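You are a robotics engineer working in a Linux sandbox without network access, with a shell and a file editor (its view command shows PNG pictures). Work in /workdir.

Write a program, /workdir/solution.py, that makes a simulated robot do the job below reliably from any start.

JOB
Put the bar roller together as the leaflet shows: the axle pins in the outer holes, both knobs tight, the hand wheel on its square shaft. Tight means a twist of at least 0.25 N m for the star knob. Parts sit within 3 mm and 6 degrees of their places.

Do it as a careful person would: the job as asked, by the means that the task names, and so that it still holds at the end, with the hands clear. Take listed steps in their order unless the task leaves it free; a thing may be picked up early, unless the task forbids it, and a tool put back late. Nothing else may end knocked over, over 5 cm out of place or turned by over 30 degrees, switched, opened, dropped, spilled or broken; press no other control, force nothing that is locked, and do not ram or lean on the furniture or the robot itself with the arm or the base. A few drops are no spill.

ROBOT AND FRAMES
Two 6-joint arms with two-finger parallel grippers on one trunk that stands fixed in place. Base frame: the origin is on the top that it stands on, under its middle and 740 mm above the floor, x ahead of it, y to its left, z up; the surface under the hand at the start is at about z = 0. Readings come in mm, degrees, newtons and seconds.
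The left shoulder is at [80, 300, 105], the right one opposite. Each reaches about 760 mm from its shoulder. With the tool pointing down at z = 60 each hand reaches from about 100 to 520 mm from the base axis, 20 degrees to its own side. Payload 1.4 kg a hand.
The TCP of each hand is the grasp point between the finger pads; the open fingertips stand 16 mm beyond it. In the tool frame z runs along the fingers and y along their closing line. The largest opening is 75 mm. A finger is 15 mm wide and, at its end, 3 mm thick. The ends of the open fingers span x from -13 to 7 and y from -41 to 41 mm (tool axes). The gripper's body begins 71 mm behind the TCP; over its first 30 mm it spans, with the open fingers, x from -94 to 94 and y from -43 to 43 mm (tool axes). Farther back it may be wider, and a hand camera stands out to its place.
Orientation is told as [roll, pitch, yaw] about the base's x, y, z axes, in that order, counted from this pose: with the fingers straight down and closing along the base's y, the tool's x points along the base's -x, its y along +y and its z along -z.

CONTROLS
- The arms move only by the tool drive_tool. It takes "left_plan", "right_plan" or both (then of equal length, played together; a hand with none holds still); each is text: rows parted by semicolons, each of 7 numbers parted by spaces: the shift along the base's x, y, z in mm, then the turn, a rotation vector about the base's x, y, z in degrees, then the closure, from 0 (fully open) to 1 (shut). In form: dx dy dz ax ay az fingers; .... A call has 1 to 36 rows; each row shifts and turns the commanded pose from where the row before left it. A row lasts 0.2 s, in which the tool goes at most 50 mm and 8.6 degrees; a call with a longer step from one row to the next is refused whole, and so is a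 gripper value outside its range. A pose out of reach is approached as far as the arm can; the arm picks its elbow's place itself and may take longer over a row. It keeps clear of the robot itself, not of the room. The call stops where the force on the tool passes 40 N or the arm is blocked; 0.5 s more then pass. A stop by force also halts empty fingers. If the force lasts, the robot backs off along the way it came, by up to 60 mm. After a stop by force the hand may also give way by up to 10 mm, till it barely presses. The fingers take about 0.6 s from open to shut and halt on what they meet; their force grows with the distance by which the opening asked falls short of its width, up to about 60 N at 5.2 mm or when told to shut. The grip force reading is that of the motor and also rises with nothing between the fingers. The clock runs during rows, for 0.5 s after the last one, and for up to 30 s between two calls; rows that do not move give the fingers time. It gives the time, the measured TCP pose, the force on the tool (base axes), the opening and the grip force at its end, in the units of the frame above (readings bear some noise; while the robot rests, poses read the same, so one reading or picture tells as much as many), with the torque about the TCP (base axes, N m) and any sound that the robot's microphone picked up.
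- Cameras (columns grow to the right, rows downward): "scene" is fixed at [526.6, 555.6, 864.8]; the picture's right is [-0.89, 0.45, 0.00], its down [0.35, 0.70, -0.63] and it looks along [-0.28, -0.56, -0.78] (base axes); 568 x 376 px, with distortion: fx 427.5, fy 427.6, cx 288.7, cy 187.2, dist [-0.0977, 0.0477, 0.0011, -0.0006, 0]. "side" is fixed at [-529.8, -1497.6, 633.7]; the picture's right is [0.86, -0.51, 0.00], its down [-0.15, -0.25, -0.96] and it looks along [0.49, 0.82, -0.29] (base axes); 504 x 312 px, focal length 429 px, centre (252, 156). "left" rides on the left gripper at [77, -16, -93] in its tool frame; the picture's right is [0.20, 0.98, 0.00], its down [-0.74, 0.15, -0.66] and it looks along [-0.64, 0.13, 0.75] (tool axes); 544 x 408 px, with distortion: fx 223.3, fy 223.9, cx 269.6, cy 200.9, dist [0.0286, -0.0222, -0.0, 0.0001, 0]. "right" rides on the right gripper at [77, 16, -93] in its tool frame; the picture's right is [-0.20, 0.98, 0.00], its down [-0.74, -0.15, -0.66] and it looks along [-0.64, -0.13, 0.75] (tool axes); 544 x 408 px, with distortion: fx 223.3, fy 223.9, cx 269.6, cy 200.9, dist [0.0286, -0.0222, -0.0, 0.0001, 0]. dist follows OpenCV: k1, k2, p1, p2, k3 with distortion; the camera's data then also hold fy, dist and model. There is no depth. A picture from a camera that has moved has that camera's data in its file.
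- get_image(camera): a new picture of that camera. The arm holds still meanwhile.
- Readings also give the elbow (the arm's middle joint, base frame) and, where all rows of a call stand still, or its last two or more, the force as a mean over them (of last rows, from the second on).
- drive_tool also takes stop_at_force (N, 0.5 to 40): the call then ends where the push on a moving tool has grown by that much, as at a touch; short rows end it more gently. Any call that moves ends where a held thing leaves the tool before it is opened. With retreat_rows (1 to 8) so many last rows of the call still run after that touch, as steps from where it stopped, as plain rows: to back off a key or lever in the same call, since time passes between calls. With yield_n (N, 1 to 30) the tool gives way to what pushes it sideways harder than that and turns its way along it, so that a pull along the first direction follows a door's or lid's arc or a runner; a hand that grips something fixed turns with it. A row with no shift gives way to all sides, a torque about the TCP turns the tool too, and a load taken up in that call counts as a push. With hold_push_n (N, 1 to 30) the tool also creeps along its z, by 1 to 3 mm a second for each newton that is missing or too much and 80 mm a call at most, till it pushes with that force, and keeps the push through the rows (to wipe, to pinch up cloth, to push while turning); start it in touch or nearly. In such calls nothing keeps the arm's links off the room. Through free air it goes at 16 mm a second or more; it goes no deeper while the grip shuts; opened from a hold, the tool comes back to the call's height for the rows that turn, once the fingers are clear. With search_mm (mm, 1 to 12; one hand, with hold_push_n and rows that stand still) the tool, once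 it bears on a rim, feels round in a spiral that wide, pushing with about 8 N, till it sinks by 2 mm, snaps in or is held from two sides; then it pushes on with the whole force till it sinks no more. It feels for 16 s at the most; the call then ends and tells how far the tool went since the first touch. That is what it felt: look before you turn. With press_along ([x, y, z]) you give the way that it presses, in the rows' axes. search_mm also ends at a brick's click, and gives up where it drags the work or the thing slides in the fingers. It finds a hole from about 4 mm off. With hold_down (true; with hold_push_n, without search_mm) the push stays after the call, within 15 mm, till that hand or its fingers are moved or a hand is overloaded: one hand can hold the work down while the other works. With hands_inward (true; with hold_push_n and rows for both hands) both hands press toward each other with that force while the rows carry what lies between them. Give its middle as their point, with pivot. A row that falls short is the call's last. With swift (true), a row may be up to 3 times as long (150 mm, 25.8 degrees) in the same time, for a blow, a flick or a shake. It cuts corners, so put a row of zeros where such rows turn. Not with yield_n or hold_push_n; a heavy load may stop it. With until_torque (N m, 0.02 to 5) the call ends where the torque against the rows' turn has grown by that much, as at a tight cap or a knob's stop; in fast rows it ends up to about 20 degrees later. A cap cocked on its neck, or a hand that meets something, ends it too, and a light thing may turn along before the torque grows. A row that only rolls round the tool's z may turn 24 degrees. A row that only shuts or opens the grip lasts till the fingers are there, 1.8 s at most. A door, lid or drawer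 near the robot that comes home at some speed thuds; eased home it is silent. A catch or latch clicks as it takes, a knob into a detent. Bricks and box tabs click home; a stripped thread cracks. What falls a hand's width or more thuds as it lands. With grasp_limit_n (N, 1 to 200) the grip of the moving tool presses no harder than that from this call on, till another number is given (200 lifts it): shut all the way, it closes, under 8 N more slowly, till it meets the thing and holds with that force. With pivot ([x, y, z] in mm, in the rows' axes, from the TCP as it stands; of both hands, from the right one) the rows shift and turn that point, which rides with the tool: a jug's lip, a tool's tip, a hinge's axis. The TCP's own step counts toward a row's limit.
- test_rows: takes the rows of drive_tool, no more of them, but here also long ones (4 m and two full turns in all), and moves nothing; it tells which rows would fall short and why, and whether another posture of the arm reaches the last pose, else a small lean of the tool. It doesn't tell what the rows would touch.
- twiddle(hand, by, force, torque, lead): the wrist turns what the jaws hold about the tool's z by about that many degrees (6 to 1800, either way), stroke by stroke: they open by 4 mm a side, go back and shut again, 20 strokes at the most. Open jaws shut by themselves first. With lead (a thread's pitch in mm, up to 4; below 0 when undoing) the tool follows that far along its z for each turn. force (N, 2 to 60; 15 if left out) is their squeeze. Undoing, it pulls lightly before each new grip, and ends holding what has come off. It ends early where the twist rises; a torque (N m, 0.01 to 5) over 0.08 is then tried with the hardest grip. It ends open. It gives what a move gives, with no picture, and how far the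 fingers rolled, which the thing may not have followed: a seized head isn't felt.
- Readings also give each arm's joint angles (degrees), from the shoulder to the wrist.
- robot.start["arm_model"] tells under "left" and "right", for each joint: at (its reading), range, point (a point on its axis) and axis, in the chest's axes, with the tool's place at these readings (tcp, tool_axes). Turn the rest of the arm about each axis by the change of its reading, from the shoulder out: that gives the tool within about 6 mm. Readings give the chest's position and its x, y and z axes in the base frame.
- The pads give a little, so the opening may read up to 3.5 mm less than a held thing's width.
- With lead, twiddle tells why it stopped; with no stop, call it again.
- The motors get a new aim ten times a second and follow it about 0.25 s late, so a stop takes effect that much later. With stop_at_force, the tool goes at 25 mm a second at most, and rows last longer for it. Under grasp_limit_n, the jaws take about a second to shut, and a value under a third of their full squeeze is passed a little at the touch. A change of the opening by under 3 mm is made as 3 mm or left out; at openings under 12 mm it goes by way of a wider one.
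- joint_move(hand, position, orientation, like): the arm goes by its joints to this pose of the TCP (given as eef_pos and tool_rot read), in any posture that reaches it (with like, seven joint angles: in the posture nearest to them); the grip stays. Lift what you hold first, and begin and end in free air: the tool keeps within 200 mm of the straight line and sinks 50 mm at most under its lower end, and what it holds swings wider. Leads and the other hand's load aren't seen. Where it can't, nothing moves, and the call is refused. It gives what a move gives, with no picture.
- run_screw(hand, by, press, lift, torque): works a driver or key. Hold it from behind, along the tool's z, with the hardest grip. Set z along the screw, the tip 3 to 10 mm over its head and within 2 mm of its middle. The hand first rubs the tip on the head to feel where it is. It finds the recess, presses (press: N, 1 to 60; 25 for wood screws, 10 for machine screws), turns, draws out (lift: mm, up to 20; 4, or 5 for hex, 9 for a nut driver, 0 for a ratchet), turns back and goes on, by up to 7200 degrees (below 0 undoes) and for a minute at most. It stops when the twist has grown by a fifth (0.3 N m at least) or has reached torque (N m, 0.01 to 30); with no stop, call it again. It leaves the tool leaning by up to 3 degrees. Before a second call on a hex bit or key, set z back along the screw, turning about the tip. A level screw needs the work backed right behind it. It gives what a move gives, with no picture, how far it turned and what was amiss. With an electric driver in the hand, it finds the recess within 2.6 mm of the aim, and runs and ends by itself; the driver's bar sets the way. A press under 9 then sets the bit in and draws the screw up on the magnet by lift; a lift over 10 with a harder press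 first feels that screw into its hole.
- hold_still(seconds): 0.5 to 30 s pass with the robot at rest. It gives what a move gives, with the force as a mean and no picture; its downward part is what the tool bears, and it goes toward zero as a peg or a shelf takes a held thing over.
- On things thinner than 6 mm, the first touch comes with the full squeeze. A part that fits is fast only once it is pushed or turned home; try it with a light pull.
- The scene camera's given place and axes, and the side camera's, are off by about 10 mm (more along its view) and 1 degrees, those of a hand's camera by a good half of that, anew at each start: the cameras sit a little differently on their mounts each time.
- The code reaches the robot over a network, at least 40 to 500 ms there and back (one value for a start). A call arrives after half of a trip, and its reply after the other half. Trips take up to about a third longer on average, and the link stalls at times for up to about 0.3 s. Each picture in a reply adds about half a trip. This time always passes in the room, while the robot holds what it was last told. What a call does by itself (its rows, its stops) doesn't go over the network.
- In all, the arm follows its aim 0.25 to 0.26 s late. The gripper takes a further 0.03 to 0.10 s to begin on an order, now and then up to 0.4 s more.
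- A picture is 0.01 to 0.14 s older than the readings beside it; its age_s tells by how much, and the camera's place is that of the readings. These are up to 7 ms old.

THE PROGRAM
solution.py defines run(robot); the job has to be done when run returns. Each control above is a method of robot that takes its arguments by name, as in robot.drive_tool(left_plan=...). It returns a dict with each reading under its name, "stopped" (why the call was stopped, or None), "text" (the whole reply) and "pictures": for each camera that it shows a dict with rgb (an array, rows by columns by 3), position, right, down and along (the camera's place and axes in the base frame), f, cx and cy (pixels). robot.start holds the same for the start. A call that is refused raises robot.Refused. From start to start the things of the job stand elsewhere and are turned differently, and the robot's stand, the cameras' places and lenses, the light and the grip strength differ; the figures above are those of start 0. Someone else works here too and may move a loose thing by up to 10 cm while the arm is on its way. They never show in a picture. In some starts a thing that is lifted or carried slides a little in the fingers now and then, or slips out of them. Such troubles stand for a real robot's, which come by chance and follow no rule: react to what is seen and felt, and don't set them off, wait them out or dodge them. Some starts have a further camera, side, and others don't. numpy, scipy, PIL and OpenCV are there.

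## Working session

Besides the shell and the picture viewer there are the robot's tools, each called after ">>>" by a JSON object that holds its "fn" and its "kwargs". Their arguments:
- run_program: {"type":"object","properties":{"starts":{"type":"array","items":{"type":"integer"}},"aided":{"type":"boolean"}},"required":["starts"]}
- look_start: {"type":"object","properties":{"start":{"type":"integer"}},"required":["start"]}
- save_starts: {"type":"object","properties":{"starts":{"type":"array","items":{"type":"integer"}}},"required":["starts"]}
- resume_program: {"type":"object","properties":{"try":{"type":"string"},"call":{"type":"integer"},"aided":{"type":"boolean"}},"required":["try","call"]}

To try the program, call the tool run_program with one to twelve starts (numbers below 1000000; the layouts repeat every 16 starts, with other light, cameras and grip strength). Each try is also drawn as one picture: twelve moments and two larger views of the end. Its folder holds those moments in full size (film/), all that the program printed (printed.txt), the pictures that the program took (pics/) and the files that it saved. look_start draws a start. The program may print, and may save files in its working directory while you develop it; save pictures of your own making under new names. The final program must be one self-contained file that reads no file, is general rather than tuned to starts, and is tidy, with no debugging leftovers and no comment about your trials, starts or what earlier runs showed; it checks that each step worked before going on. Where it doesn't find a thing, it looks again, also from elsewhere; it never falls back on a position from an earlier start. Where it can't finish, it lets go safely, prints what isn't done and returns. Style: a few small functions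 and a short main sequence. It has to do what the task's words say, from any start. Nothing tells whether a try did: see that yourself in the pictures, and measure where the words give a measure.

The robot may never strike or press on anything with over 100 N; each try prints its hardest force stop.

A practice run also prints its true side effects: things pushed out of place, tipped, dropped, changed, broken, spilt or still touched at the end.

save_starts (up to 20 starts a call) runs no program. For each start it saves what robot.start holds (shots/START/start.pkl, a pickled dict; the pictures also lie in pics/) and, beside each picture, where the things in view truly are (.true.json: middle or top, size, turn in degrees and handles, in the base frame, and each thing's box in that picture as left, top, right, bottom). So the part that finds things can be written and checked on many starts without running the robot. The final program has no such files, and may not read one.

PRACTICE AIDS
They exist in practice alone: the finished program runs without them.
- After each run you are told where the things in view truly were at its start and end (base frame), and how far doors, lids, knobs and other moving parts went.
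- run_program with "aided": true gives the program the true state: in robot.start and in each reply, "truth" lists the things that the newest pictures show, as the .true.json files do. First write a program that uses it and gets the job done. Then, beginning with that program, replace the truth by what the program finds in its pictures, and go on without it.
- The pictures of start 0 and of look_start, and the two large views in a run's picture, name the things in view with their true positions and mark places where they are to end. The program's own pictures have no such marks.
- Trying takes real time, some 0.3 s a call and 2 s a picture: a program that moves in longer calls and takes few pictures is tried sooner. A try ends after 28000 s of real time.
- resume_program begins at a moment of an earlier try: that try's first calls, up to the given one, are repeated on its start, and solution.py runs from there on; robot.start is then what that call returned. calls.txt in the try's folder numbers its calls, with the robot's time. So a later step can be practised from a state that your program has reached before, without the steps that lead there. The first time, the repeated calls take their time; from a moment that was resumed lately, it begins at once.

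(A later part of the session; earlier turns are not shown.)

```bash
cd /workdir && cat src/f_find.py src/g_room.py
```

```text
# ---------------------------------------------------------------- finding things

CELL = 2.5
GRID = np.stack(np.meshgrid(np.arange(-40, 720, CELL), np.arange(-660, 560, CELL), 0, indexing="ij"),
                -1)[:, :, 0].astype(np.float32)
ON_TABLE = spread(5, 5, 0.1, 0.1, 0.1, 5)
ON_SIDE = turn(1, np.pi / 2)

# For each kind, the ways it may rest: the pose, the yaws to try, and the slices (height, colour)
# by which it is recognised.
RESTS = {
    "base": [(np.eye(4), range(0, 360, 5), [(24, BLUE)])],
    "leaflet": [(np.eye(4), range(-45, 46, 3), [(4, WHITE), (44, YELLOW)])],
    "block": [(np.eye(4), range(0, 360, 5), [(18, WOOD)])],
    "cover": [(np.eye(4), range(0, 360, 4), [(7, GREY)])],
    "wheel": [(np.eye(4), range(0, 90, 5), [(20, YELLOW)])],
    "knob": [(np.eye(4), range(0, 72, 12), [(18, RED)])],
    "idle roller": [(np.eye(4), [0], [(27, GREY)]), (shift(-15, 0, 22) @ ON_SIDE, range(0, 180, 12), [(22, GREY)])],
    "drive roller": [(np.eye(4), [0], [(27, YELLOW), (70, GREY)]),
                     (shift(-30, 0, 22) @ ON_SIDE, range(0, 360, 8), [(22, YELLOW), (22, GREY)])],
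    "pin": [(shift(-34, 0, 6) @ ON_SIDE, range(0, 180, 6), [(6, GREY)])],
}


def overhead(sights, z, colour):
    """A map of the level z: how much of that colour the pictures see at each place, and how well."""
    total = weight = 0
    for view, back, free in sights:
        spots = (GRID + np.float32([0, 0, z])) @ back[:3, :3].T + back[:3, 3]
        pixels, reach = view.pixels(spots), np.sqrt((spots * spots).sum(2))
        steep = np.clip((-back[:3, 2] @ back[:3, 3] - z) / reach - 0.3, 0, 1)
        seen = lookup(free, pixels) * steep * (300 / reach) ** 2 * (spots[..., 2] > 0.5 * reach)
        total, weight = total + seen * lookup(view.colours[colour], pixels), weight + seen
    return total / (weight + 0.02)


def stencil(shape, rest, z, colour):
    """Weights that sum a map to 1 where it shows the shape's slice, and to 0 where it is even."""
    size = int((np.abs(carry(rest, shape.skin)[:, :2]).max() * 1.15 + 15) / CELL)
    span = np.arange(-size, size + 1) * CELL
    points = carry(inv(rest), np.stack(np.meshgrid(span, span, z, indexing="ij"), -1)[:, :, 0])
    inner = shape.holds(points, 0.5, colour)
    outer = shape.holds(points, 12, colour) & ~shape.holds(points, 3)
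    if colour == DARK:
        outer = inner = np.zeros_like(inner)
        for r, _, at in shape.holes:
            gap = norm(points[..., :2] - at, axis=2) - r
            inner, outer = inner | (gap < -1), outer | (np.abs(gap - 6) < 3)
    return np.float32(inner / inner.sum() - outer / outer.sum())


def candidates(kind, sights, count):
    """The best few poses of a thing by its colours, best first, each with its score."""
    shape, found = SHAPES[kind], []
    for rest, yaws, slices in RESTS[kind]:
        if shape.holes and lean_of(rest) < 1:
            slices = slices + [(shape.holes[0][1], DARK)]
        pairs = [(overhead(sights, z, colour), stencil(shape, rest, z, colour)) for z, colour in slices]
        size = len(pairs[0][1])
        for yaw in yaws:
            spin = cv2.getRotationMatrix2D((size // 2, size // 2), yaw, 1)
            score = np.mean([cv2.filter2D(level, -1, cv2.warpAffine(weights, spin, (size, size)))
                             for level, weights in pairs], 0)
            for _ in range(count):
                _, best, _, (j, i) = cv2.minMaxLoc(score)
                found.append((best, shift(*GRID[i, j]) @ turn(2, rad(yaw)) @ rest))
                cv2.circle(score, (j, i), 12, 0, -1)
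    kept = []
    for score, pose in sorted(found, key=lambda f: -f[0]):
        if all(norm(step_of(inv(other) @ pose) * [1, 1, 1, 20, 20, 20]) > 30 for _, other in kept):
            kept.append((score, pose))
    return kept[:count]


class Bench:
    """The two arms and the things before them."""

    def __init__(self, robot):
        self.belief, self.views = Belief(), []
        self.arms = [Arm(robot, self.belief, hand) for hand in ("left", "right")]
        self.things = [Thing(self.belief, kind) for kind in (
            "base", "leaflet", "wheel", "cover", "block", "drive roller", "knob", "knob",
            "idle roller", "idle roller", "pin", "pin")]
        self.base = self.things[0]

    def all(self, kind):
        return [thing for thing in self.things if thing.kind == kind]

    def sight(self, view, thing, state=None):
        """A thing's pose in the frame of a picture's camera; with no thing, the table's."""
        back = inv(view.arm.pose(state, view.q) @ view.arm.lens(state))
        return back @ thing.pose(state) if thing else back

    def blockers(self, view, but):
        return [(view.gripper, inv(view.arm.lens()), 2)] + [
            (thing.shape, self.sight(view, thing), 0.5) for thing in self.things if thing.known and thing is not but]

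    def fit(self, view, thing):
        view.arm.note(view.q)
        doubt = self.belief.doubt(lambda x: self.sight(view, thing, x))
        return view.fit(thing.shape, self.sight(view, thing), doubt, self.blockers(view, thing))

    def measure(self, view, thing):
        """Refines a thing's pose from a picture; tells whether the picture shows it there."""
        fit = self.fit(view, thing)
        seen = fit is not None and fit.support > 0.55 and fit.surprise < 5
        if seen:
            self.belief.learn(lambda x: self.sight(view, thing, x), fit)
        return seen

    def best_views(self, thing, views):
        """The pictures that show much of a thing, the best first."""
        worth = []
        for view in views:
            pose = self.sight(view, thing)
            share = len(view.samples(thing.shape, pose, self.blockers(view, thing))[0]) / len(thing.shape.edges)
            worth.append(share / norm(pose[:3, 3]) if share > 0.15 else 0)
        return [views[k] for k in np.argsort(worth)[::-1] if worth[k]]

    def find(self, thing, views, doubt=ON_TABLE):
        """Searches the pictures for a thing on the table; tells whether it was found."""
        thing.known, ranking = False, []
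        sights = [(v, np.float32(self.sight(v, None)), v.shadow(self.blockers(v, thing))) for v in views]
        for score, pose in candidates(thing.kind, sights, 5):
            thing.put(pose, doubt)
            fits = [self.fit(view, thing) for view in self.best_views(thing, views)[:3]]
            ranking.append((score, np.mean([fit.support if fit else 0 for fit in fits] or [0]), pose))
        score, support, pose = max(ranking, key=lambda r: r[0] + r[1])
        thing.put(pose, doubt)
        thing.known = sum(self.measure(view, thing) for view in self.best_views(thing, views)[:12]) > 0
        return thing.known


# ---------------------------------------------------------------- keeping clear

CORNER, EXTENT, TILE = np.array([-160, -680]), np.array([900, 1200]), 1.5
STAND = Shape().bar(52, 0, 110, GREY).bar(30, 0, 700, GREY, (-10, 0))
STAND.bar(55, 0, 150, GREY, (60, 300)).bar(55, 0, 150, GREY, (60, -300))
WRIST = np.array([(0, 0, -45), (0, 0, 0), (45, 0, 0), (35, 0, 45), (0, 0, 74)])
LINK = np.outer(np.arange(50, 260, 40), Z)


def heights(solids, grow):
    """A map of the highest point over each tile, of the table and these solids grown by so much."""
    top = np.full((EXTENT / TILE).astype(int), np.float32(grow))
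    top[[0, -1]] = top[:, [0, -1]] = 9999
    for pose, corners, planes in solids:
        corners, planes = carry(pose, corners)[:, :2] - CORNER, planes @ inv(pose)
        low, high = (np.clip(edge / TILE, 0, top.shape).astype(int)
                     for edge in (corners.min(0) - grow, corners.max(0) + grow + TILE))
        x, y = (CORNER[k] + TILE * (np.arange(low[k], high[k]) + 0.5) for k in (0, 1))
        ceiling, floor = np.inf, -np.inf
        for a, b, c, d in planes:
            z = (grow - d - a * x[:, None] - b * y) / (max(c, 1e-4) if c > -1e-4 else c)
            ceiling, floor = (np.minimum(ceiling, z), floor) if c > -1e-4 else (ceiling, np.maximum(floor, z))
        patch = top[low[0]:high[0], low[1]:high[1]]
        np.maximum(patch, np.where(ceiling > floor, ceiling, 0), out=patch)
    return top


def limbs(arm, q):
    """Middles of the balls, 40 mm in radius, that hold the upper arm, the forearm with the wrist, and the hand."""
    upper, fore, wrist, tool = arm.chain.links(q + arm.belief.mean[arm.error])
    hand = carry(tool, [(x, y, -85) for x in (-75, -20, 35, 85) for y in (-35, 35)] + [(0, 0, -20)])
    return carry(upper, LINK), np.concatenate([carry(fore, LINK), carry(wrist, WRIST)], -2), hand


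class Room:
    """What one arm has to keep clear of, as things stand now."""

    def __init__(self, bench, arm, placed=()):
        """placed: things, with their poses, to be counted where they are not yet."""
        self.arm, self.maps = arm, {}
        other = next(a for a in bench.arms if a is not arm)
        self.other = KDTree(np.concatenate(limbs(other, other.q)))
        poses = {t: t.pose() for t in bench.things if t.known and t.parent not in bench.arms} | dict(placed)
        self.solids = [(pose, corners, planes) for shape, pose in
                       [(STAND, np.eye(4))] + [(t.shape, p) for t, p in poses.items()]
                       for corners, planes, _ in shape.solids]

    def above(self, points, grow):
        """Whether each set of points keeps this far from the things."""
        if grow not in self.maps:
            self.maps[grow] = heights(self.solids, grow)
        tiles = np.clip((points[..., :2] - CORNER) / TILE, 0, np.array(self.maps[grow].shape) - 1).astype(int)
        return (points[..., 2] > self.maps[grow][tiles[..., 0], tiles[..., 1]]).all(-1)

    def free(self, q, opening, near, far, load=np.zeros((0, 3))):
        """For each posture, whether the fingers and the load keep near mm clear, and the rest far mm."""
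        good = self.arm.chain.margin(q) > 3
        q, tool = q[good], self.arm.pose(q=q[good])
        skin = gripper_shape(round(opening)).skin
        tips, body = np.r_[skin[skin[:, 2] > -30], load], np.r_[skin[skin[:, 2] <= -30], CAMERA.skin][::2]
        upper, fore, hand = limbs(self.arm, q)
        good[good] = (self.above(carry(tool, tips), near) & self.above(carry(tool, body), far) & self.above(fore, 48)
                      & (self.other.query(np.concatenate([fore, hand], 1))[0].min(1, initial=999) > 105)
                      & (norm(upper[:, None] - hand[:, :, None], axis=3).min((1, 2), initial=999) > 80))
        return good

    def route(self, goal):
        """Postures through which the arm reaches the goal well clear of everything."""
        arm, rise = self.arm, rad([0, -1, 0, 0.3, 0, 0])
        load = carry(inv(arm.pose()) @ arm.load.pose(), arm.load.shape.skin) if arm.load else np.zeros((0, 3))
        raised = lambda q, by: np.minimum(q + by * rise, arm.chain.high - rad(4))
        folded = lambda q: np.r_[q[0], PARK[1:5], q[5]]
        routes = [[raised(arm.q, a), raised(goal, b), goal] for a, b in sorted(product((0, 6, 14, 26), repeat=2), key=sum)]
        routes += [[raised(arm.q, a), folded(arm.q), folded(goal), raised(goal, a), goal] for a in (0, 14)]
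        for near, far in ((16, 26), (7, 12)):
            for route in routes:
                path = np.concatenate([np.linspace(a, b, int(np.degrees(norm(b - a)) / 1.5) + 2)
                                       for a, b in zip([arm.q, *route], route)])
                tool = arm.pose(q=path)[:, :3, 3]
                ends = np.minimum(norm(tool - tool[0], axis=1), norm(tool - tool[-1], axis=1)) < 25
                if self.free(path[~ends], arm.opening, near, far, load).all() \
                        and self.free(path[ends], arm.opening, 2.5, 7, load).all():
                    return route
        raise Trouble("no clear way for the arm")


PARK = rad([0, -30, 110, 80, 90, 0])


def travel(bench, arm, goal):
    """Takes an arm through free air to a posture."""
    route = Room(bench, arm).route(goal)
    route = [b for a, b in zip([arm.q, *route], route) if norm(b - a) > 1e-6]
    if route and arm.drive(route, rest=1):
        raise Trouble("the arm met something on its way")
```

```bash
cd /workdir && cat src/h_plan.py src/i_work.py src/z_main.py; cat build.py x_dev.py lg.sh
```

```text
# ---------------------------------------------------------------- choosing a grasp

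# Where a part goes on the base, how high above that place it first meets anything, the turns it may
# have there, and its holds: grasp point, width, and turns of the fingers about the part's z.
Job = namedtuple("Job", "height stroke turns holds")
ROUND = range(0, 360, 15)
JOBS = {
    "pin": Job(12, 16, ROUND, [((0, 0, 56), 12, ROUND)]),
    "idle roller": Job(28, 52, ROUND, [((0, 0, 19.5), 44, ROUND)]),
    "drive roller": Job(13, 15, ROUND, [((0, 0, 68), 15, ROUND)]),
    "cover": Job(60, 54, [0], [((15, 0, 27), 41, (0, 180))]),
    "knob": Job(68, 7.6, ROUND, [((0, 0, 20), 35, range(18, 360, 36))]),
    "wheel": Job(94, 20, range(0, 360, 90), [((0, 0, 29), 29, range(45, 360, 90))]),
}
Plan = namedtuple("Plan", "cost arm grasp width seat")
SPARE, RELEASE = 16, 9


def strain(room, tools, rise, opening):
    """How awkward each tool pose is, to come down to from so much higher; inf where it cannot be."""
    arm = room.arm
    q, high = arm.joints(tools), arm.joints(shift(z=rise) @ tools)
    good = room.free(q, opening, 2.5, 7)
    good[good] = room.free(high[good], opening, 7, 12)
    q, high, cost = q[good], high[good], np.full(len(tools), np.inf)
    lever = norm((carry(arm.chain.links(q)[2], WRIST[-1:])[:, 0] - tools[good, :3, 3])[:, :2], axis=1)
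    margin = np.minimum(arm.chain.margin(q), arm.chain.margin(high))
    cost[good] = (lever / 80 + np.clip(1 - margin / 10, 0, 1) + np.abs(q[:, 5]) / 5 + np.abs(q[:, 1]) / 3
                  + ~room.free(q, opening, 2.5, 12) + 0.5 * ~room.free(q, opening, 2.5, 26))
    return cost


def rise_over(part, pose, tools):
    """How far tools have to rise for the fingers to be well above a part."""
    return carry(pose, part.shape.skin)[:, 2].max() + 28 - tools[:, 2, 3].min()


def plan(bench, part, seat, arms):
    """The best arm, grasp (the tool's pose in the part's frame) and turn of the seat; None if there is none."""
    job, pose, best = JOBS[part.kind], part.pose(), None
    tilts = range(-40, 46, 5) if lean_of(pose) < 20 else range(-105, 106, 5)
    seats = seat @ turn(2, rad(job.turns))
    for arm in arms:
        room = Room(bench, arm)
        for (point, width, turns), tilt in product(job.holds, tilts):
            grasps = shift(*point) @ turn(2, rad(turns)) @ turn(1, -rad(tilt)) @ DOWN
            picks = strain(room, pose @ grasps, max(rise_over(part, pose, pose @ grasps), 35), width + SPARE)
            for k in np.argsort(picks)[:1 if len(seats) > 4 else 4]:
                if picks[k] < (best.cost if best else np.inf):
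                    costs = picks[k] + 1.5 * strain(room, seats @ grasps[k], job.stroke + 15, width + RELEASE)
                    if costs.min() < (best.cost if best else np.inf):
                        best = Plan(costs.min(), arm, grasps[k], width, seats[costs.argmin()])
    return best



# ---------------------------------------------------------------- handling parts

SURVEY = rad([(-7, -1, 82, 79, 88, 39), (-11, -11, 82, 79, 84, 80), (1, -19, 99, 81, 85, 77),
              (19, -11, 82, 79, 84, 80), (25, -11, 86, 80, 90, 0), (53, -13, 92, 81, 93, -37),
              (59, -19, 99, 81, 95, -77), (38, 0, 80, 77, 93, -82), (-5, -12, 88, 80, 90, -75)])
SEATED = spread(0.3, 0.3, 1, 0.5, 0.5, 3)


def survey(bench):
    for arm in bench.arms:
        arm.rebase()
        views = []
        for q in SURVEY:
            arm.drive([q], rest=1)
            views.append(arm.look())
        arm.drive([PARK], rest=1)
        arm.learn_camera(views)
        bench.views += views
    bench.find(bench.base, bench.views, spread(20, 20, 0.3, 0.1, 0.1, 5))
    for thing in bench.things[1:10]:
        bench.find(thing, bench.views)
    for pin, x in zip(bench.all("pin"), (-20, -65)):
        pin.put(shift(x, 0, 5), spread(0.7, 0.7, 0.3, 1, 1, 1), bench.all("block")[0])


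HELD, SLID = spread(0.7, 0.3, 1, 0.7, 1, 1.5), spread(4, 0.5, 6, 2, 8, 8)


def review(bench, arm, part):
    """Takes a picture, and measures the machine and the part in it; tells whether the part was seen."""
    view = arm.look()
    for thing in bench.things:
        if thing is not part and bench.base in (thing, thing.parent):
            bench.measure(view, thing)
    if part is not arm.load:
        return bench.measure(view, part)
    for doubt in (HELD, SLID):
        part.put(arm.hold, doubt, arm, (0, 0, 0))
        if bench.measure(view, part):
            if doubt is SLID:
                arm.hold = inv(arm.pose()) @ part.pose()
            return True
    return False


def pick(bench, part, plan):
    arm = plan.arm
    grasp = lambda rise: shift(z=rise) @ part.pose() @ plan.grasp
    rise = max(rise_over(part, part.pose(), grasp(0)[None]), 35)
    arm.grip(plan.width + SPARE)
    travel(bench, arm, arm.joints(grasp(rise)))
    for height in (rise, 0, 0):
        if not review(bench, arm, part):
            raise Trouble(f"the {part.kind} is not where it was")
        arm.settle(grasp(height), within=0.6 + height / 20)
    arm.grip(0)
    held = inv(arm.pose()) @ part.pose()
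    arm.load, arm.hold = part, shift(y=-carry(held, plan.grasp[:3, 3])[1]) @ held
    review(bench, arm, part)
    arm.glide(shift(z=rise) @ arm.pose())
    review(bench, arm, part)


def set_in(bench, part, arm, seat, stroke, end=1):
    """Lowers the held part into its seat step by step; where it meets a rim, lifts it and aims anew."""
    height = lambda: (inv(bench.base.pose() @ seat) @ part.pose())[2, 3]
    tool = lambda rise: aside @ bench.base.pose() @ shift(z=rise) @ seat @ inv(part.pose()) @ arm.pose()
    foot = lambda: carry(inv(arm.pose()), part.pose()[:3, 3])
    aside, misses = np.eye(4), 0
    travel(bench, arm, arm.joints(tool(stroke + 15)))
    for rise in (10, 3, 3):
        review(bench, arm, part)
        arm.settle(tool(stroke + rise), foot())
    while height() > end:
        before = height()
        arm.glide(tool(max(before - 7, -4)), speed=3, learn=False)
        review(bench, arm, part)
        if before - height() < 1.5 and height() > end:
            misses += 1
            if misses > 12:
                raise Trouble(f"the {part.kind} does not go in")
            aside = shift(*(0.8 * (misses - 1) ** 0.5 * carry(turn(2, 2.4 * misses), X)))
            rise = height() + 4
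            arm.glide(tool(rise), learn=False)
            review(bench, arm, part)
            arm.settle(tool(rise), foot())


def let_go(bench, part, plan, seat):
    arm = plan.arm
    part.put(seat, SEATED, bench.base)
    arm.load = None
    arm.drive([arm.q])
    arm.grip(plan.width + RELEASE)
    review(bench, arm, part)
    arm.glide(shift(z=max(rise_over(part, part.pose(), arm.pose()[None]), 35)) @ arm.pose(), learn=False)
    arm.rebase()
    review(bench, arm, part)


def install(bench, kind, at):
    seat = shift(*at, JOBS[kind].height)
    loose = [t for t in bench.all(kind) if t.parent is not bench.base]
    plans = [(plan(bench, part, bench.base.pose() @ seat, bench.arms), part) for part in loose]
    best, part = min((p for p in plans if p[0]), key=lambda p: p[0].cost)
    seat = inv(bench.base.pose()) @ best.seat
    for arm in bench.arms:
        if arm is not best.arm and norm(arm.aim - PARK) > 0.01:
            travel(bench, arm, PARK)
    pick(bench, part, best)
    set_in(bench, part, best.arm, seat, JOBS[kind].stroke)
    let_go(bench, part, best, seat)


STEPS = [*(("pin", at) for at in PIN_HOLES), *(("idle roller", at) for at in PIN_HOLES), ("drive roller", DRIVE_HOLE),
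         ("cover", (0, 0))]


def run(robot):
    bench = Bench(robot)
    survey(bench)
    for kind, at in STEPS:
        install(bench, kind, at)
import glob,sys
def source(extra=()):
    return ''.join(open(f).read() for f in sorted(glob.glob('/workdir/src/*.py')))+''.join('\n'+open(f).read() for f in extra)
if __name__=='__main__':
    open('/workdir/solution.py','w').write(source(sys.argv[1:]).rstrip()+'\n')
# ---- development harness (not part of the final program)
import pickle, time, traceback, sys, copy
np.set_printoptions(precision=1, suppress=True, linewidth=200)
D6 = np.array([1, 1, 1, 57.3, 57.3, 57.3])
class Dev:
    n = 0; lines = []; fits = []; views = {}; bench = None; t = 0; calls = []; part = None
def say(*a):
    Dev.lines.append(f'[{Dev.n} {Dev.t:.0f}s] ' + ' '.join(str(x) for x in a))
class Rec:
    def __init__(s, robot): s._r = robot; s.start = robot.start; s.Refused = robot.Refused
    def __getattr__(s, name):
        f = getattr(s._r, name)
        def call(**kw):
            r = f(**kw); Dev.n += 1; Dev.t = r.get('time', Dev.t)
            odd = [l for l in r['text'].split('\n') if ':' not in l or any(w in l for w in ('reach', 'stop', 'sound', 'short', 'heard', 'turned', 'roll'))]
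            if odd and name != 'get_image': say('!!', name, odd)
            Dev.calls.append((Dev.n, name, kw, {k: v for k, v in r.items() if k != 'pictures'}))
            return r
        return call
def _wrap(owner, name, after, before=None):
    f = getattr(owner, name) if isinstance(owner, type) else owner[name]
    def g(*a, **k):
        if before: before(*a, **k)
        r = f(*a, **k)
        if after: after(r, *a, **k)
        return r
    if isinstance(owner, type): setattr(owner, name, g)
    else: owner[name] = g
def _view(v, arm, picture):
    v.n = Dev.n; Dev.views[v.n] = ({k: x for k, x in picture.items() if k != 'rgb'}, arm.hand, arm.opening, arm.table_tone)
_wrap(Arm, 'view', _view)
NAMES = {'wheel': 'hand wheel', 'cover': 'cover plate', 'block': 'axle block', 'knob': 'star knob', 'pin': 'axle pin'}
def _true(b, t):
    T = [x for x in (Dev.calls[-1][3].get('truth') or []) if x['name'] == NAMES.get(t.kind, t.kind)]
    if not T: return ''
    p = t.pose()[:2, 3]; x = min(T, key=lambda x: norm(p - x['centre'][:2]))
    return 'TRUE %d %d z%d t%d y%d' % (*x['centre'][:2], x['foot_top_z'][0], x['tilt'], x['yaw'])
_wrap(globals(), 'pick', None, lambda b, part, *a: setattr(Dev, 'part', part))
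def _rel(b, t):
    if t.parent in b.arms: return 'H%s B%s' % (step_of(inv(t.parent.pose()) @ t.pose() @ DOWN) * D6, step_of(inv(b.base.pose()) @ t.pose()) * D6)
    return ('B%s' % (step_of(inv(b.base.pose()) @ t.pose()) * D6)) if t.parent is b.base else str(step_of(t.pose()) * D6)
_fit0 = Bench.fit
def _fit(b, view, t):
    e = b.sight(view, t); f = _fit0(b, view, t); Dev.last = (e, f); return f
Bench.fit = _fit
def _measure(r, b, view, t, *a, **k):
    e, f = Dev.last
    Dev.fits.append((view.n, t.kind, e, f and f.pose, b.sight(view, t), r, [(o.kind, b.sight(view, o)) for o in b.things if o.known and o is not t], inv(view.arm.lens())))
    if view.n == Dev.n and (f or r) and (not r or t.parent in b.arms or (t is not b.base and t.parent is not b.base) or t is Dev.part): say('  ', t.kind, 'ok' if r else 'NO', f and '%.2f/%.1f/%d' % (f.support, f.surprise, f.count), _rel(b, t) if t is not b.base else '', _true(b, t))
_wrap(Bench, 'measure', _measure)
_wrap(Bench, 'find', lambda r, b, t, *a, **k: say('find', t.kind, r, t.known and _rel(b, t)))
def _glide(r, arm, goal, *a, **k):
    say('   glide', (arm.pose() - goal)[:3, 3], (step_of(inv(goal) @ arm.pose()) * D6)[3:], 'F', arm.reply[arm.hand + '_contact_force'], 'L' if k.get('learn', 1) else '')
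_wrap(Arm, 'glide', _glide)
_wrap(Arm, 'grip', lambda r, arm, o, **k: say('grip', arm.hand, o, '->', arm.opening, arm.reply[arm.hand + '_finger_force']))
_wrap(globals(), 'travel', lambda r, b, arm, goal, *a: say('travel', arm.hand, np.degrees(goal), arm.pose()[:3, 3]))
_wrap(globals(), 'plan', lambda p, b, part, *a, **k: say('plan', part.kind, p and '%s %.1f tilt %.0f' % (p.arm.hand, p.cost, lean_of(DOWN @ p.grasp))))
def _check(b, *a):
    Dev.bench = b; say('STEP', *a)
    r, v = b.arms[0].robot, b.views; b.views = []
    for arm in b.arms: arm.robot = None; arm.reply = {k: x for k, x in arm.reply.items() if k != 'pictures'}
    state = dict(belief=vars(b.belief), arms=[{k: (b.things.index(x) if k == 'load' and x else x) for k, x in vars(arm).items() if k not in ('belief', 'chain')} for arm in b.arms], chains=[vars(a.chain) for a in b.arms],
                 things=[{k: ((b.things + b.arms).index(x) if k == 'parent' and x else x) for k, x in vars(t).items() if k not in ('belief', 'shape')} for t in b.things])
    pickle.dump(state, open(f'ck{Dev.n}.pkl', 'wb')); b.views = v
    for arm in b.arms: arm.robot = r
_wrap(globals(), 'install', None, _check)
def restore(robot, path):
    st = pickle.load(open(path, 'rb')); b = Bench.__new__(Bench); b.belief = Belief(); b.views = []
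    b.arms = [Arm.__new__(Arm) for _ in st['arms']]; b.things = [Thing.__new__(Thing) for _ in st['things']]; b.base = b.things[0]
    vars(b.belief).update(st['belief'])
    for a, d, c in zip(b.arms, st['arms'], st['chains']):
        vars(a).update(d); a.belief = b.belief; a.robot = robot; a.chain = Chain.__new__(Chain); vars(a.chain).update(c); a.load = None if d['load'] is None else b.things[d['load']]
    for t, d in zip(b.things, st['things']):
        vars(t).update(d); t.belief = b.belief; t.shape = SHAPES[t.kind]; t.parent = None if d['parent'] is None else (b.things + b.arms)[d['parent']]
    Dev.n = int(path.split('ck')[-1][:-4]); Dev.bench = b
    return b
_run = run
def run(robot):
    t0 = time.process_time()
    try: globals().get('experiment', _run)(Rec(robot))
    except BaseException:
        say(traceback.format_exc()); print(traceback.format_exc().strip().split("\n")[-1])
    print('calls', Dev.n, 'sim %.0f s' % Dev.t, 'cpu %.0f s' % (time.process_time() - t0))
    open('log.txt', 'w').write('\n'.join(Dev.lines) + '\n')
    pickle.dump((Dev.views, Dev.fits, Dev.calls), open('log.pkl', 'wb'))
#!/bin/bash
# lg.sh try from to [grep -v pattern]
awk -v a=$2 -v b=$3 '{n=substr($1,2)+0; if (substr($1,1,1)=="[" && n>=a && n<=b) print}' runs/$1/log.txt | grep -v -E "${4:-zzzz}" | sed -E 's/^\[([0-9]+) [0-9]+s\]/\1/; s/ +/ /g; s/\[ /[/g; s/ \]/]/g; s/-0\. /0 /g; s/\. / /g' | cut -c1-${W:-190}
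```

```bash
cd /workdir && cat V.py t9.py; ls runs | tail -30; ls runs/013_start10; ./lg.sh 013_start10 0 400 | tail -60
```

```text
from S import *
import sys,os,json,glob as _g
class Try:
    def __init__(s,d):
        s.d=d if d.startswith('runs') else 'runs/'+d
        s.views,s.fits,s.calls=pickle.load(open(s.d+'/log.pkl','rb'))
        pics=sorted((f for f in _g.glob(s.d+'/pics/*.json') if not f.endswith('true.json')),key=lambda f:int(os.path.basename(f).split('_')[0]))
        J=[(f,json.load(open(f))) for f in pics]; s.file={}; k=len(J)-1
        for n in sorted(s.views,reverse=True):
            p,h=s.views[n][:2]
            while k>=0 and not (h in J[k][0] and np.allclose(J[k][1]['position'],p['position'],atol=.06)): k-=1
            s.file[n]=J[k][0][:-5]+'.png'; k-=1
    def view(s,n):
        p,h,op,tone=s.views[n]; v=View({**p,'rgb':cv2.imread(s.file[n])[:,:,::-1]}); v.gripper=gripper_shape(round(op)); v.hand=h; v.opening=op; return v
    def items(s,n,which=4):
        v=s.view(n); out=[]
        for f in s.fits:
            if f[0]==n:
                bl=[(v.gripper,f[7],2)]+[(SHAPES[k],p,.5) for k,p in f[6]]
                out.append((f[1],SHAPES[f[1]],f[which] if f[which] is not None else f[4],bl))
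        return v,out
    def show(s,n,kinds=None,which=4,box=None,scale=2,gam=1,marks=True):
        v,it=s.items(n,which); it=[i[1:] for i in it if kinds is None or i[0] in kinds]
        im=show(v,it if marks else [],scale,crop=False,gam=gam)
        if box: im=im[box[1]*scale:box[3]*scale,box[0]*scale:box[2]*scale]
        return im
if __name__=='__main__':
    T=Try(sys.argv[1]); ns=[int(a) for a in sys.argv[2].split(',')]; box=eval(os.environ.get('BOX','None')); sc=int(os.environ.get('SC',1 if len(ns)>2 and not box else 2))
    mont([T.show(n,box=box,scale=sc,which=int(os.environ.get('W',4)),gam=float(os.environ.get('G',1)),marks=not os.environ.get('RAW')) for n in ns],int(os.environ.get('C',min(3,len(ns)))),labels=ns)
from t7 import *
SEATS={'pin':PIN_HOLES,'idle roller':PIN_HOLES,'drive roller':[DRIVE_HOLE],'cover':[(0,0)],'knob':STUDS,'wheel':[DRIVE_HOLE]}
BASES={0:(315,-79),1:(214,-178),2:(315,-78),3:(316,-131),4:(265,-180),5:(316,21),6:(322,-25),7:(315,25),8:(325,-182),9:(315,-180),10:(316,-70),11:(316,-83),12:(318,-62),13:(318,-181),14:(317,-81),15:(316,-179)}
def truth_bench(n):
    s=pickle.load(open(f'shots/{n}/start.pkl','rb')); r=R(); r.start=s; b=Bench(r); T=truths(n)
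    b.base.put(shift(*BASES[n]),ON_TABLE)
    for t in b.things[1:]:
        x=[x for x in T if x['name']==NAMES.get(t.kind,t.kind)][0]; T.remove(x); yaw=rad(x['yaw']+(90 if t.kind in('cover','leaflet') else 0))
        p=shift(*x['centre'][:2],5 if t.kind=='pin' else 0)@turn(2,yaw)@shift({'cover':-27,'leaflet':-96}.get(t.kind,0))
        if x['tilt']>45: p=shift(*x['centre'][:2])@turn(2,rad(-16))@shift(-50.5,0,22)@ON_SIDE
        t.put(p,ON_TABLE)
    for a in b.arms: a.q=a.aim=PARK
    return b
if __name__=='__main__':
  for n in map(int,sys.argv[1:]):
    b=truth_bench(n); out=[]; t0=time.time()
    for kind,ats in SEATS.items():
        for part,at in zip(sorted(b.all(kind),key=lambda t:-t.pose()[1,3]),ats):
            seat=b.base.pose()@shift(*at,JOBS[kind].height); p=plan(b,part,seat,b.arms)
            out.append(kind[:2]+(' NONE' if p is None else ' %s%.1f t%.0f r%.0f/%.0f'%(p.arm.hand[0],p.cost,lean_of(DOWN@p.grasp),*[np.degrees(p.arm.joints(x@p.grasp)[5]) for x in(part.pose(),p.seat)])))
            part.put(seat,ON_TABLE)
    print(n,' | '.join(out),'%.0fs'%(time.time()-t0),flush=True)
007_start0
007_start1
007_start2
007_start3
007_start4
007_start5
007_start6
007_start7
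008_start10
008_start11
008_start12
008_start13
008_start14
008_start15
008_start8
008_start9
009_start0
010_start0
010_start5
011_start0
012_start0
012_start13
012_start3
012_start6
013_start0
013_start10
013_start11
013_start3
013_start6
013_start7
calls.txt
ck40.pkl
ck84.pkl
film
film.png
log.pkl
log.txt
pics
printed.txt
solution.py
228 glide [0 -0.9 1.] [0 -0.5 0.1] F [0.7, -3.3, -2.6] L
229 glide [-0.1 -1.6 -3.] [0 0.1 0.] F [-2.3, 3.1, 1.5] L
230 glide [-0.3 -1.1 0.2] [-0.1 -0.4 0.] F [9.0, -15.2, 1.7] L
231 glide [-0.9 -1 -3.] [0.1 0 0.] F [-4.2, 6.8, -0.5] L
232 glide [-0.3 0.5 1.2] [-0.1 0 -0.1] F [-0.7, 0.9, -4.9] L
233 glide [-0.6 0 4.4] [0.3 -0.7 -0.1] F [4.7, -6.7, 1.7] 
234 pin ok 0.84/2.8/48 H[24.7 0.1 55 32.2 9.6 147.7] B[0.3 -66.2 23.6 -0.2 1 150.] TRUE 316 -146 z12 t1 y154
235 glide [-0.8 -0.5 5.5] [0.1 -0.6 -0.1] F [-2.4, 3.2, 3.7] 
236 pin ok 0.85/2.9/45 H[24.7 0.2 55 32.1 9.7 147.8] B[1.1 -66.8 22.9 -0.6 0.8 149.9] TRUE 317 -146 z12 t1 y154
237 glide [0.2 -1.2 -3.2] [0.2 0.1 -0.] F [4.7, -5.2, 1.7] 
238 pin ok 0.80/3.4/47 H[24.3 0.3 54.4 32 9.7 147.8] B[0 -65.9 24 0 0.2 150.2] TRUE 316 -146 z12 t1 y154
239 glide [1.5 -0.3 1.4] [0 -0.3 -0.1] F [6.6, -9.5, -0.2] L
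240 glide [1.3 -0.4 -1.2] [-0.3 -0.1 -0.] F [2.3, -4.1, 2.9] L
241 glide [0.7 -0.5 -0.2] [-0.2 -0.1 0.1] F [-2.9, 5.4, -6.1] L
242 glide [0.7 -0.2 -0.] [-0.2 -0.2 -0.] F [-1.7, 2.5, -4.8] L
243 glide [0.3 -0.3 -2.] [-0.1 -0.1 0.3] F [-2.6, 5.1, -1.2] L
244 glide [2.2 0.2 7.4] [-0.2 -0.9 -0.] F [3.5, -3.9, 1.0] 
245 pin ok 0.87/2.5/47 H[24.7 -0.1 55.1 32.2 9.5 147.6] B[-0.3 -65.6 23.6 -0.6 0.6 150.1] TRUE 316 -145 z12 t1 y154
246 glide [-1.2 2.2 -4.6] [-0.1 0.9 0.] F [1.4, -2.2, 0.1] 
247 pin ok 0.82/3.1/46 H[24.5 0 54.4 32.4 9.5 147.5] B[-0.5 -65.4 24.1 0.9 -1 150.] TRUE 316 -146 z12 t1 y154
248 glide [-0.1 1 -1.4] [-0.1 0.4 0.] F [4.5, -7.7, 0.7] L
249 glide [-0.4 1.7 1.] [0.1 0 0.] F [4.9, -7.5, 2.3] L
250 glide [-1.8 1.6 -3.1] [-0.2 0.8 0.2] F [4.0, -3.4, 3.2] L
251 glide [-0.1 1.6 0.4] [0 0.3 -0.3] F [5.1, -8.7, 1.5] L
252 glide [-2.2 0.3 -3.4] [0.2 0.6 0.2] F [-1.0, 1.8, 1.8] L
253 glide [1 1.5 -1.2] [-0.2 0.3 -0.2] F [7.3, -11.7, 1.2] L
254 glide [-1.2 0.6 0.1] [0 0.2 0.1] F [4.9, -7.2, 1.4] L
255 glide [0.1 1.3 -3.5] [-0.1 0.6 -0.1] F [-5.7, 10.1, -1.5] L
256 glide [-1.8 1 8.] [0 -0.1 0.2] F [1.3, -1.3, 0.9] 
257 pin ok 0.82/3.4/47 H[24.4 0.3 54.5 32.1 9.7 147.8] B[0.1 -66.1 24 -0.5 -0.3 149.8] TRUE 316 -146 z12 t0 y154
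258 glide [0.2 0.2 1.2] [-0.2 -0.1 0.1] F [-1.7, 1.6, -4.3] 
259 base NO 0.85/5.1/290 
259 pin ok 0.89/2.9/65 H[26.4 -0.4 55.4 33.4 9.4 147.1] B[-0.3 -62.4 27.6 1.2 -0.6 150.3] TRUE 316 -145 z17 t1 y154
260 glide [0.5 -0.3 1.4] [-0.1 -0.1 -0.3] F [0.3, 0.2, -2.0] L
261 glide [-1.3 -0.9 1.3] [0.3 -0.2 -0.1] F [1.5, -2.8, -0.2] L
262 glide [-1 0.6 -3.5] [0 0.5 -0.1] F [-4.6, 9.1, -3.4] L
263 glide [0.8 -0.2 -1.] [0.1 -0.1 -0.1] F [5.0, -7.6, -0.8] L
264 glide [-0.3 1.3 2.4] [0 -0.1 -0.] F [3.6, -7.5, -2.7] L
265 glide [-0.9 -1.1 -3.6] [-0.1 0.2 0.1] F [-2.6, 4.4, -0.4] L
266 glide [-1.5 0.1 -1.2] [0.2 0.3 0.2] F [7.4, -11.2, -0.8] L
267 glide [0.4 0 0.3] [-0.1 -0.3 -0.1] F [0.0, 0.1, -1.0] L
268 glide [-0.1 0.1 0.7] [0.1 -0.1 0.] F [-2.5, 2.0, 2.4] 
269 pin ok 0.83/2.9/46 H[24.7 0.1 55.1 32.1 9.6 147.7] B[0 -65.5 22.9 -1.4 0.7 149.4] TRUE 316 -145 z12 t1 y154
270 glide [-1.1 -0.6 6.9] [-0.1 -0.5 0.4] F [-0.8, 0.1, 2.6] 
271 pin ok 0.83/3.1/47 H[24.5 0.2 54.8 32 9.6 147.7] B[-0.2 -65.3 23.6 -0.8 0.4 149.6] TRUE 316 -145 z12 t1 y154
272 glide [-0.1 1 -3.2] [0 0.5 0.4] F [-2.2, 4.5, -3.1] 
273 pin ok 0.82/2.7/46 H[24.2 -0.3 54.4 32.1 9.2 147.5] B[-0.7 -65.4 24.2 0.5 -0.5 150.1] TRUE 316 -146 z12 t1 y154
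274 glide [1.8 0.8 -2.2] [-0.2 -0.1 -0.2] F [-1.1, 4.1, -3.8] L
275 glide [1.3 1 -2.3] [-0.2 0.3 -0.1] F [4.9, -7.0, 2.4] L
276 glide [1.3 0.3 -1.4] [-0.1 0 -0.1] F [6.3, -8.5, 0.7] L
277 glide [0.9 1.3 -0.9] [-0.2 0.1 -0.] F [1.5, -0.9, -4.2] L
278 glide [0.7 1.1 -0.5] [-0.3 0.2 -0.] F [2.3, -1.9, 0.5] L
279 glide [1 0.2 0.8] [-0.1 -0.1 -0.1] F [7.1, -9.3, 1.1] L
280 glide [0.9 0.2 0.6] [-0.2 -0.1 -0.] F [4.6, -5.1, 0.8] L
281 glide [0.9 0.2 0.6] [-0.2 -0.1 -0.] F [4.4, -4.9, -0.4] L
282 glide [0.9 0.1 4.3] [-0.1 -0.3 -0.] F [6.2, -7.2, 2.5] 
283 pin ok 0.84/2.8/47 H[24.2 -0.1 54.4 32.1 9.4 147.6] B[-0.6 -66.2 24.1 -0.4 -0.2 150.] TRUE 316 -146 z12 t0 y154
284 glide [1.1 1.3 6.8] [-0.3 -0.3 0.2] F [5.8, -7.5, 4.3] 
285 pin ok 0.85/2.8/47 H[24.5 0.1 54.7 32.2 9.6 147.8] B[-0.5 -66.1 23.8 -0.7 -0.3 149.8] TRUE 316 -146 z12 t0 y154
285 Traceback (most recent call last):
```

View /workdir/start0/pics/000_scene.png

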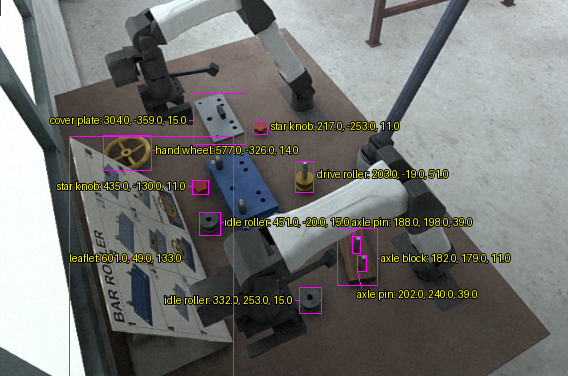

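```bash
cd /workdir && ./lg.sh 013_start10 84 135 | head -90
```

```text
84 pin ok 0.97/0.1/68 B[-0.3 65.8 12.2 0.2 0 -105.] TRUE 316 -14 z12 t0 y-104
84 STEP pin (0, -66)
84 plan pin left 2.4 tilt 20
85 grip left 28 -> 27.7 0.1
86 travel left [23.8 -22.2 127.3 76.8 107.6 93.1] [222.2 234.6 100.]
87 pin ok 0.73/1.8/68 [219.4 239.6 5.2 -0.7 -0.4 -83.4] TRUE 218 242 z5 t0 y-81
88 glide [2 -1.7 1.1] [0.4 0.1 -0.1] F [3.1, -3.4, 1.6] L
89 pin ok 0.78/0.4/68 [219.4 239.6 5.2 -0.7 -0.3 -83.4] TRUE 218 242 z5 t0 y-81
90 glide [0.3 -0.1 0.7] [-0.4 0 0.2] F [-1.0, 0.6, 3.0] L
91 pin ok 0.92/0.7/68 [219.5 239.6 5.2 -0.7 -0.1 -83.4] TRUE 218 242 z5 t0 y-81
92 grip left 0 -> 10.6 58.5
93 pin ok 0.76/0.4/29 H[19.3 -0.2 53.5 26.1 6.7 148.] B[-98.4 322.5 5.4 -0.5 -0.1 -81.7] TRUE 218 242 z5 t0 y-82
94 glide [1.3 0.4 -0.4] [-0.1 0.1 0.1] F [0.1, -0.3, -3.6] L
95 pin ok 0.61/0.8/61 H[19.3 0.1 52.6 26.3 7 148.1] B[-97.8 322.7 43.3 -0.9 0.2 -81.9] TRUE 219 241 z26 t1 y-77
96 travel left [59.1 53.9 32 75 87.4 -0.2] [308 -149.5 102.3]
97 pin ok 0.68/1.5/65 H[19.8 0.3 54.2 26 7.2 148.4] B[4.8 -63 42.7 -1.1 -0.5 150.6] TRUE 321 -143 z28 t1 y156
98 glide [3.7 2.2 4.6] [-0.8 -0.3 -0.2] F [-5.0, 8.9, -0.9] L
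99 glide [3.5 1.9 4.9] [-0.8 -0.3 -0.1] F [1.9, -0.7, 4.5] L
100 glide [2.3 1.1 5.4] [-0.4 -0.6 -0.2] F [4.5, -6.1, 5.3] L
101 glide [2.1 1.2 4.7] [-0.4 -0.5 0.1] F [-5.8, 11.6, -2.4] L
102 glide [1.8 1 5.1] [-0.4 -0.7 -0.] F [5.4, -6.7, 7.8] L
103 glide [1.8 1 5.1] [-0.4 -0.5 -0.] F [-5.5, 9.4, -1.7] L
104 glide [1.6 0.7 5.1] [-0.4 -0.7 -0.] F [4.7, -4.8, 9.3] L
105 glide [1.5 0.8 5.] [-0.3 -0.5 -0.] F [-4.3, 9.4, -0.7] L
106 pin ok 0.71/2.0/65 H[20 0.5 54.6 26.1 7.4 148.5] B[3.2 -65 42.4 -1 -0.1 150.1] TRUE 319 -145 z28 t1 y155
107 glide [2 -0.5 11.8] [-0.1 -1.4 0.2] F [2.4, -1.8, 4.3] L
108 glide [1.4 -0.7 11.1] [-0.1 -1.5 0.2] F [6.2, -6.2, 12.2] L
109 glide [1.4 -0.7 10.9] [-0.1 -1.4 0.2] F [4.5, -5.4, 10.8] L
110 glide [1.6 -1.2 10.6] [-0.1 -1.2 0.1] F [-5.0, 10.2, 4.8] L
111 glide [1.5 -1.2 10.6] [-0.1 -1.4 0.1] F [1.6, 0.3, 10.8] L
112 glide [1.4 -1.2 10.4] [-0.2 -1.4 0.2] F [-5.3, 11.4, 4.5] L
113 glide [1.4 -1.4 10.3] [-0.1 -1.5 0.1] F [-2.9, 8.2, 7.1] L
114 glide [1.3 -1 9.9] [-0.1 -1.3 0.1] F [-5.2, 11.6, 6.1] L
115 pin ok 0.72/1.2/63 H[19.5 0.5 52.5 26.4 7.4 148.4] B[2.8 -68.1 44.1 -1.3 1 150.] TRUE 319 -148 z28 t2 y155
116 glide [2.5 -2.8 13.1] [-0.1 -1.9 0.1] F [1.3, 2.7, 15.2] L
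117 glide [2.5 -2.8 13.2] [-0.1 -2 0.1] F [1.0, 1.1, 15.6] L
118 glide [2.3 -2.5 13.1] [-0.1 -2.1 0.1] F [3.9, -3.2, 17.0] L
119 glide [2.2 -2.5 12.7] [-0.1 -2.1 0.1] F [0.1, 2.5, 14.1] L
120 glide [2.3 -3.6 13.7] [-0.1 -1.6 0.1] F [3.6, -2.6, 14.0] L
121 glide [1.8 -2.6 14.6] [0.1 -2.5 0.1] F [3.2, -2.1, 7.2] L
122 glide [2.3 -3.2 13.8] [-0.7 -2.1 -0.2] F [1.7, 0.0, 9.7] L
123 glide [4.4 -4.3 12.7] [-0.3 -2.7 0.1] F [2.0, -2.8, 17.4] L
124 glide [3.2 -6.1 7.5] [-0.1 -1.7 0.1] F [-4.4, 8.8, 6.5] 
125 pin ok 0.71/1.8/61 H[19.8 0.5 51.8 27 7.9 148.5] B[5.5 -72.7 44.7 -1.8 0.7 149.8] TRUE 320 -151 z28 t3 y155
126 glide [-1.7 -2.5 -1.5] [1.1 -0.1 -0.3] F [-3.4, 4.6, -1.5] 
127 pin ok 0.72/3.0/67 H[21.1 1.1 54.5 26.6 8 148.8] B[-4.1 -68.8 42.2 0.9 1 149.6] TRUE 312 -148 z28 t5 y155
128 glide [-0.4 -1.9 -7.8] [0.6 0.5 -0.1] F [-2.3, 2.7, 6.9] L
129 glide [-3.3 -1 -5.] [0.5 1 -0.2] F [5.0, -8.3, 2.0] L
130 glide [-1.4 1.9 -5.6] [0.1 0.8 -0.2] F [4.1, -7.0, 5.2] L
131 glide [-2.6 0.1 -7.] [0.3 1.3 0.1] F [-2.2, 3.0, 6.8] L
132 glide [-1.2 1.6 -5.2] [0.1 0.7 -0.] F [5.5, -9.3, 6.1] L
133 glide [-2.5 0 -6.5] [0.2 1.1 0.1] F [1.8, -1.1, 8.0] L
134 glide [-0.8 1.6 -5.8] [0.1 1 -0.1] F [-6.0, 11.6, -3.7] L
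135 glide [-1.9 0.8 -2.4] [0 0.7 0.1] F [-6.9, 10.8, -5.6] L
```

```bash
cd /workdir && BOX="(150,130,400,400)" SC=2 C=3 RAW=1 python3 V.py 013_start10 91,93,95,97,106,234 && cp v/m.png v/a.png && BOX="(150,130,400,400)" SC=2 C=3 python3 V.py 013_start10 91,93,95,97,106,234; cat runs/013_start10/printed.txt | tail -20; sed -n 90,98p runs/013_start10/calls.txt | cut -c1-250
```

```text
~~~~~~~~~~~~~~~~~~~~~~~~~~~~~~~^^^^^^^^^^^^
  File "solution.py", line 1107, in run
    install(bench, kind, at)
    ~~~~~~~^^^^^^^^^^^^^^^^^
  File "solution.py", line 1132, in g
    r = f(*a, **k)
  File "solution.py", line 1095, in install
    set_in(bench, part, best.arm, seat, JOBS[kind].stroke)
    ~~~~~~^^^^^^^^^^^^^^^^^^^^^^^^^^^^^^^^^^^^^^^^^^^^^^^^
  File "solution.py", line 1065, in set_in
    raise Trouble(f"the {part.kind} does not go in")
<run_path>.Trouble: the pin does not go in

calls 285 sim 328 s cpu 47 s
90 127.4 s drive_tool
91 127.5 s get_image
92 128.7 s drive_tool
93 128.8 s get_image
94 130.8 s drive_tool
95 130.9 s get_image
96 135.8 s drive_tool
97 135.9 s get_image
98 136.9 s drive_tool
```

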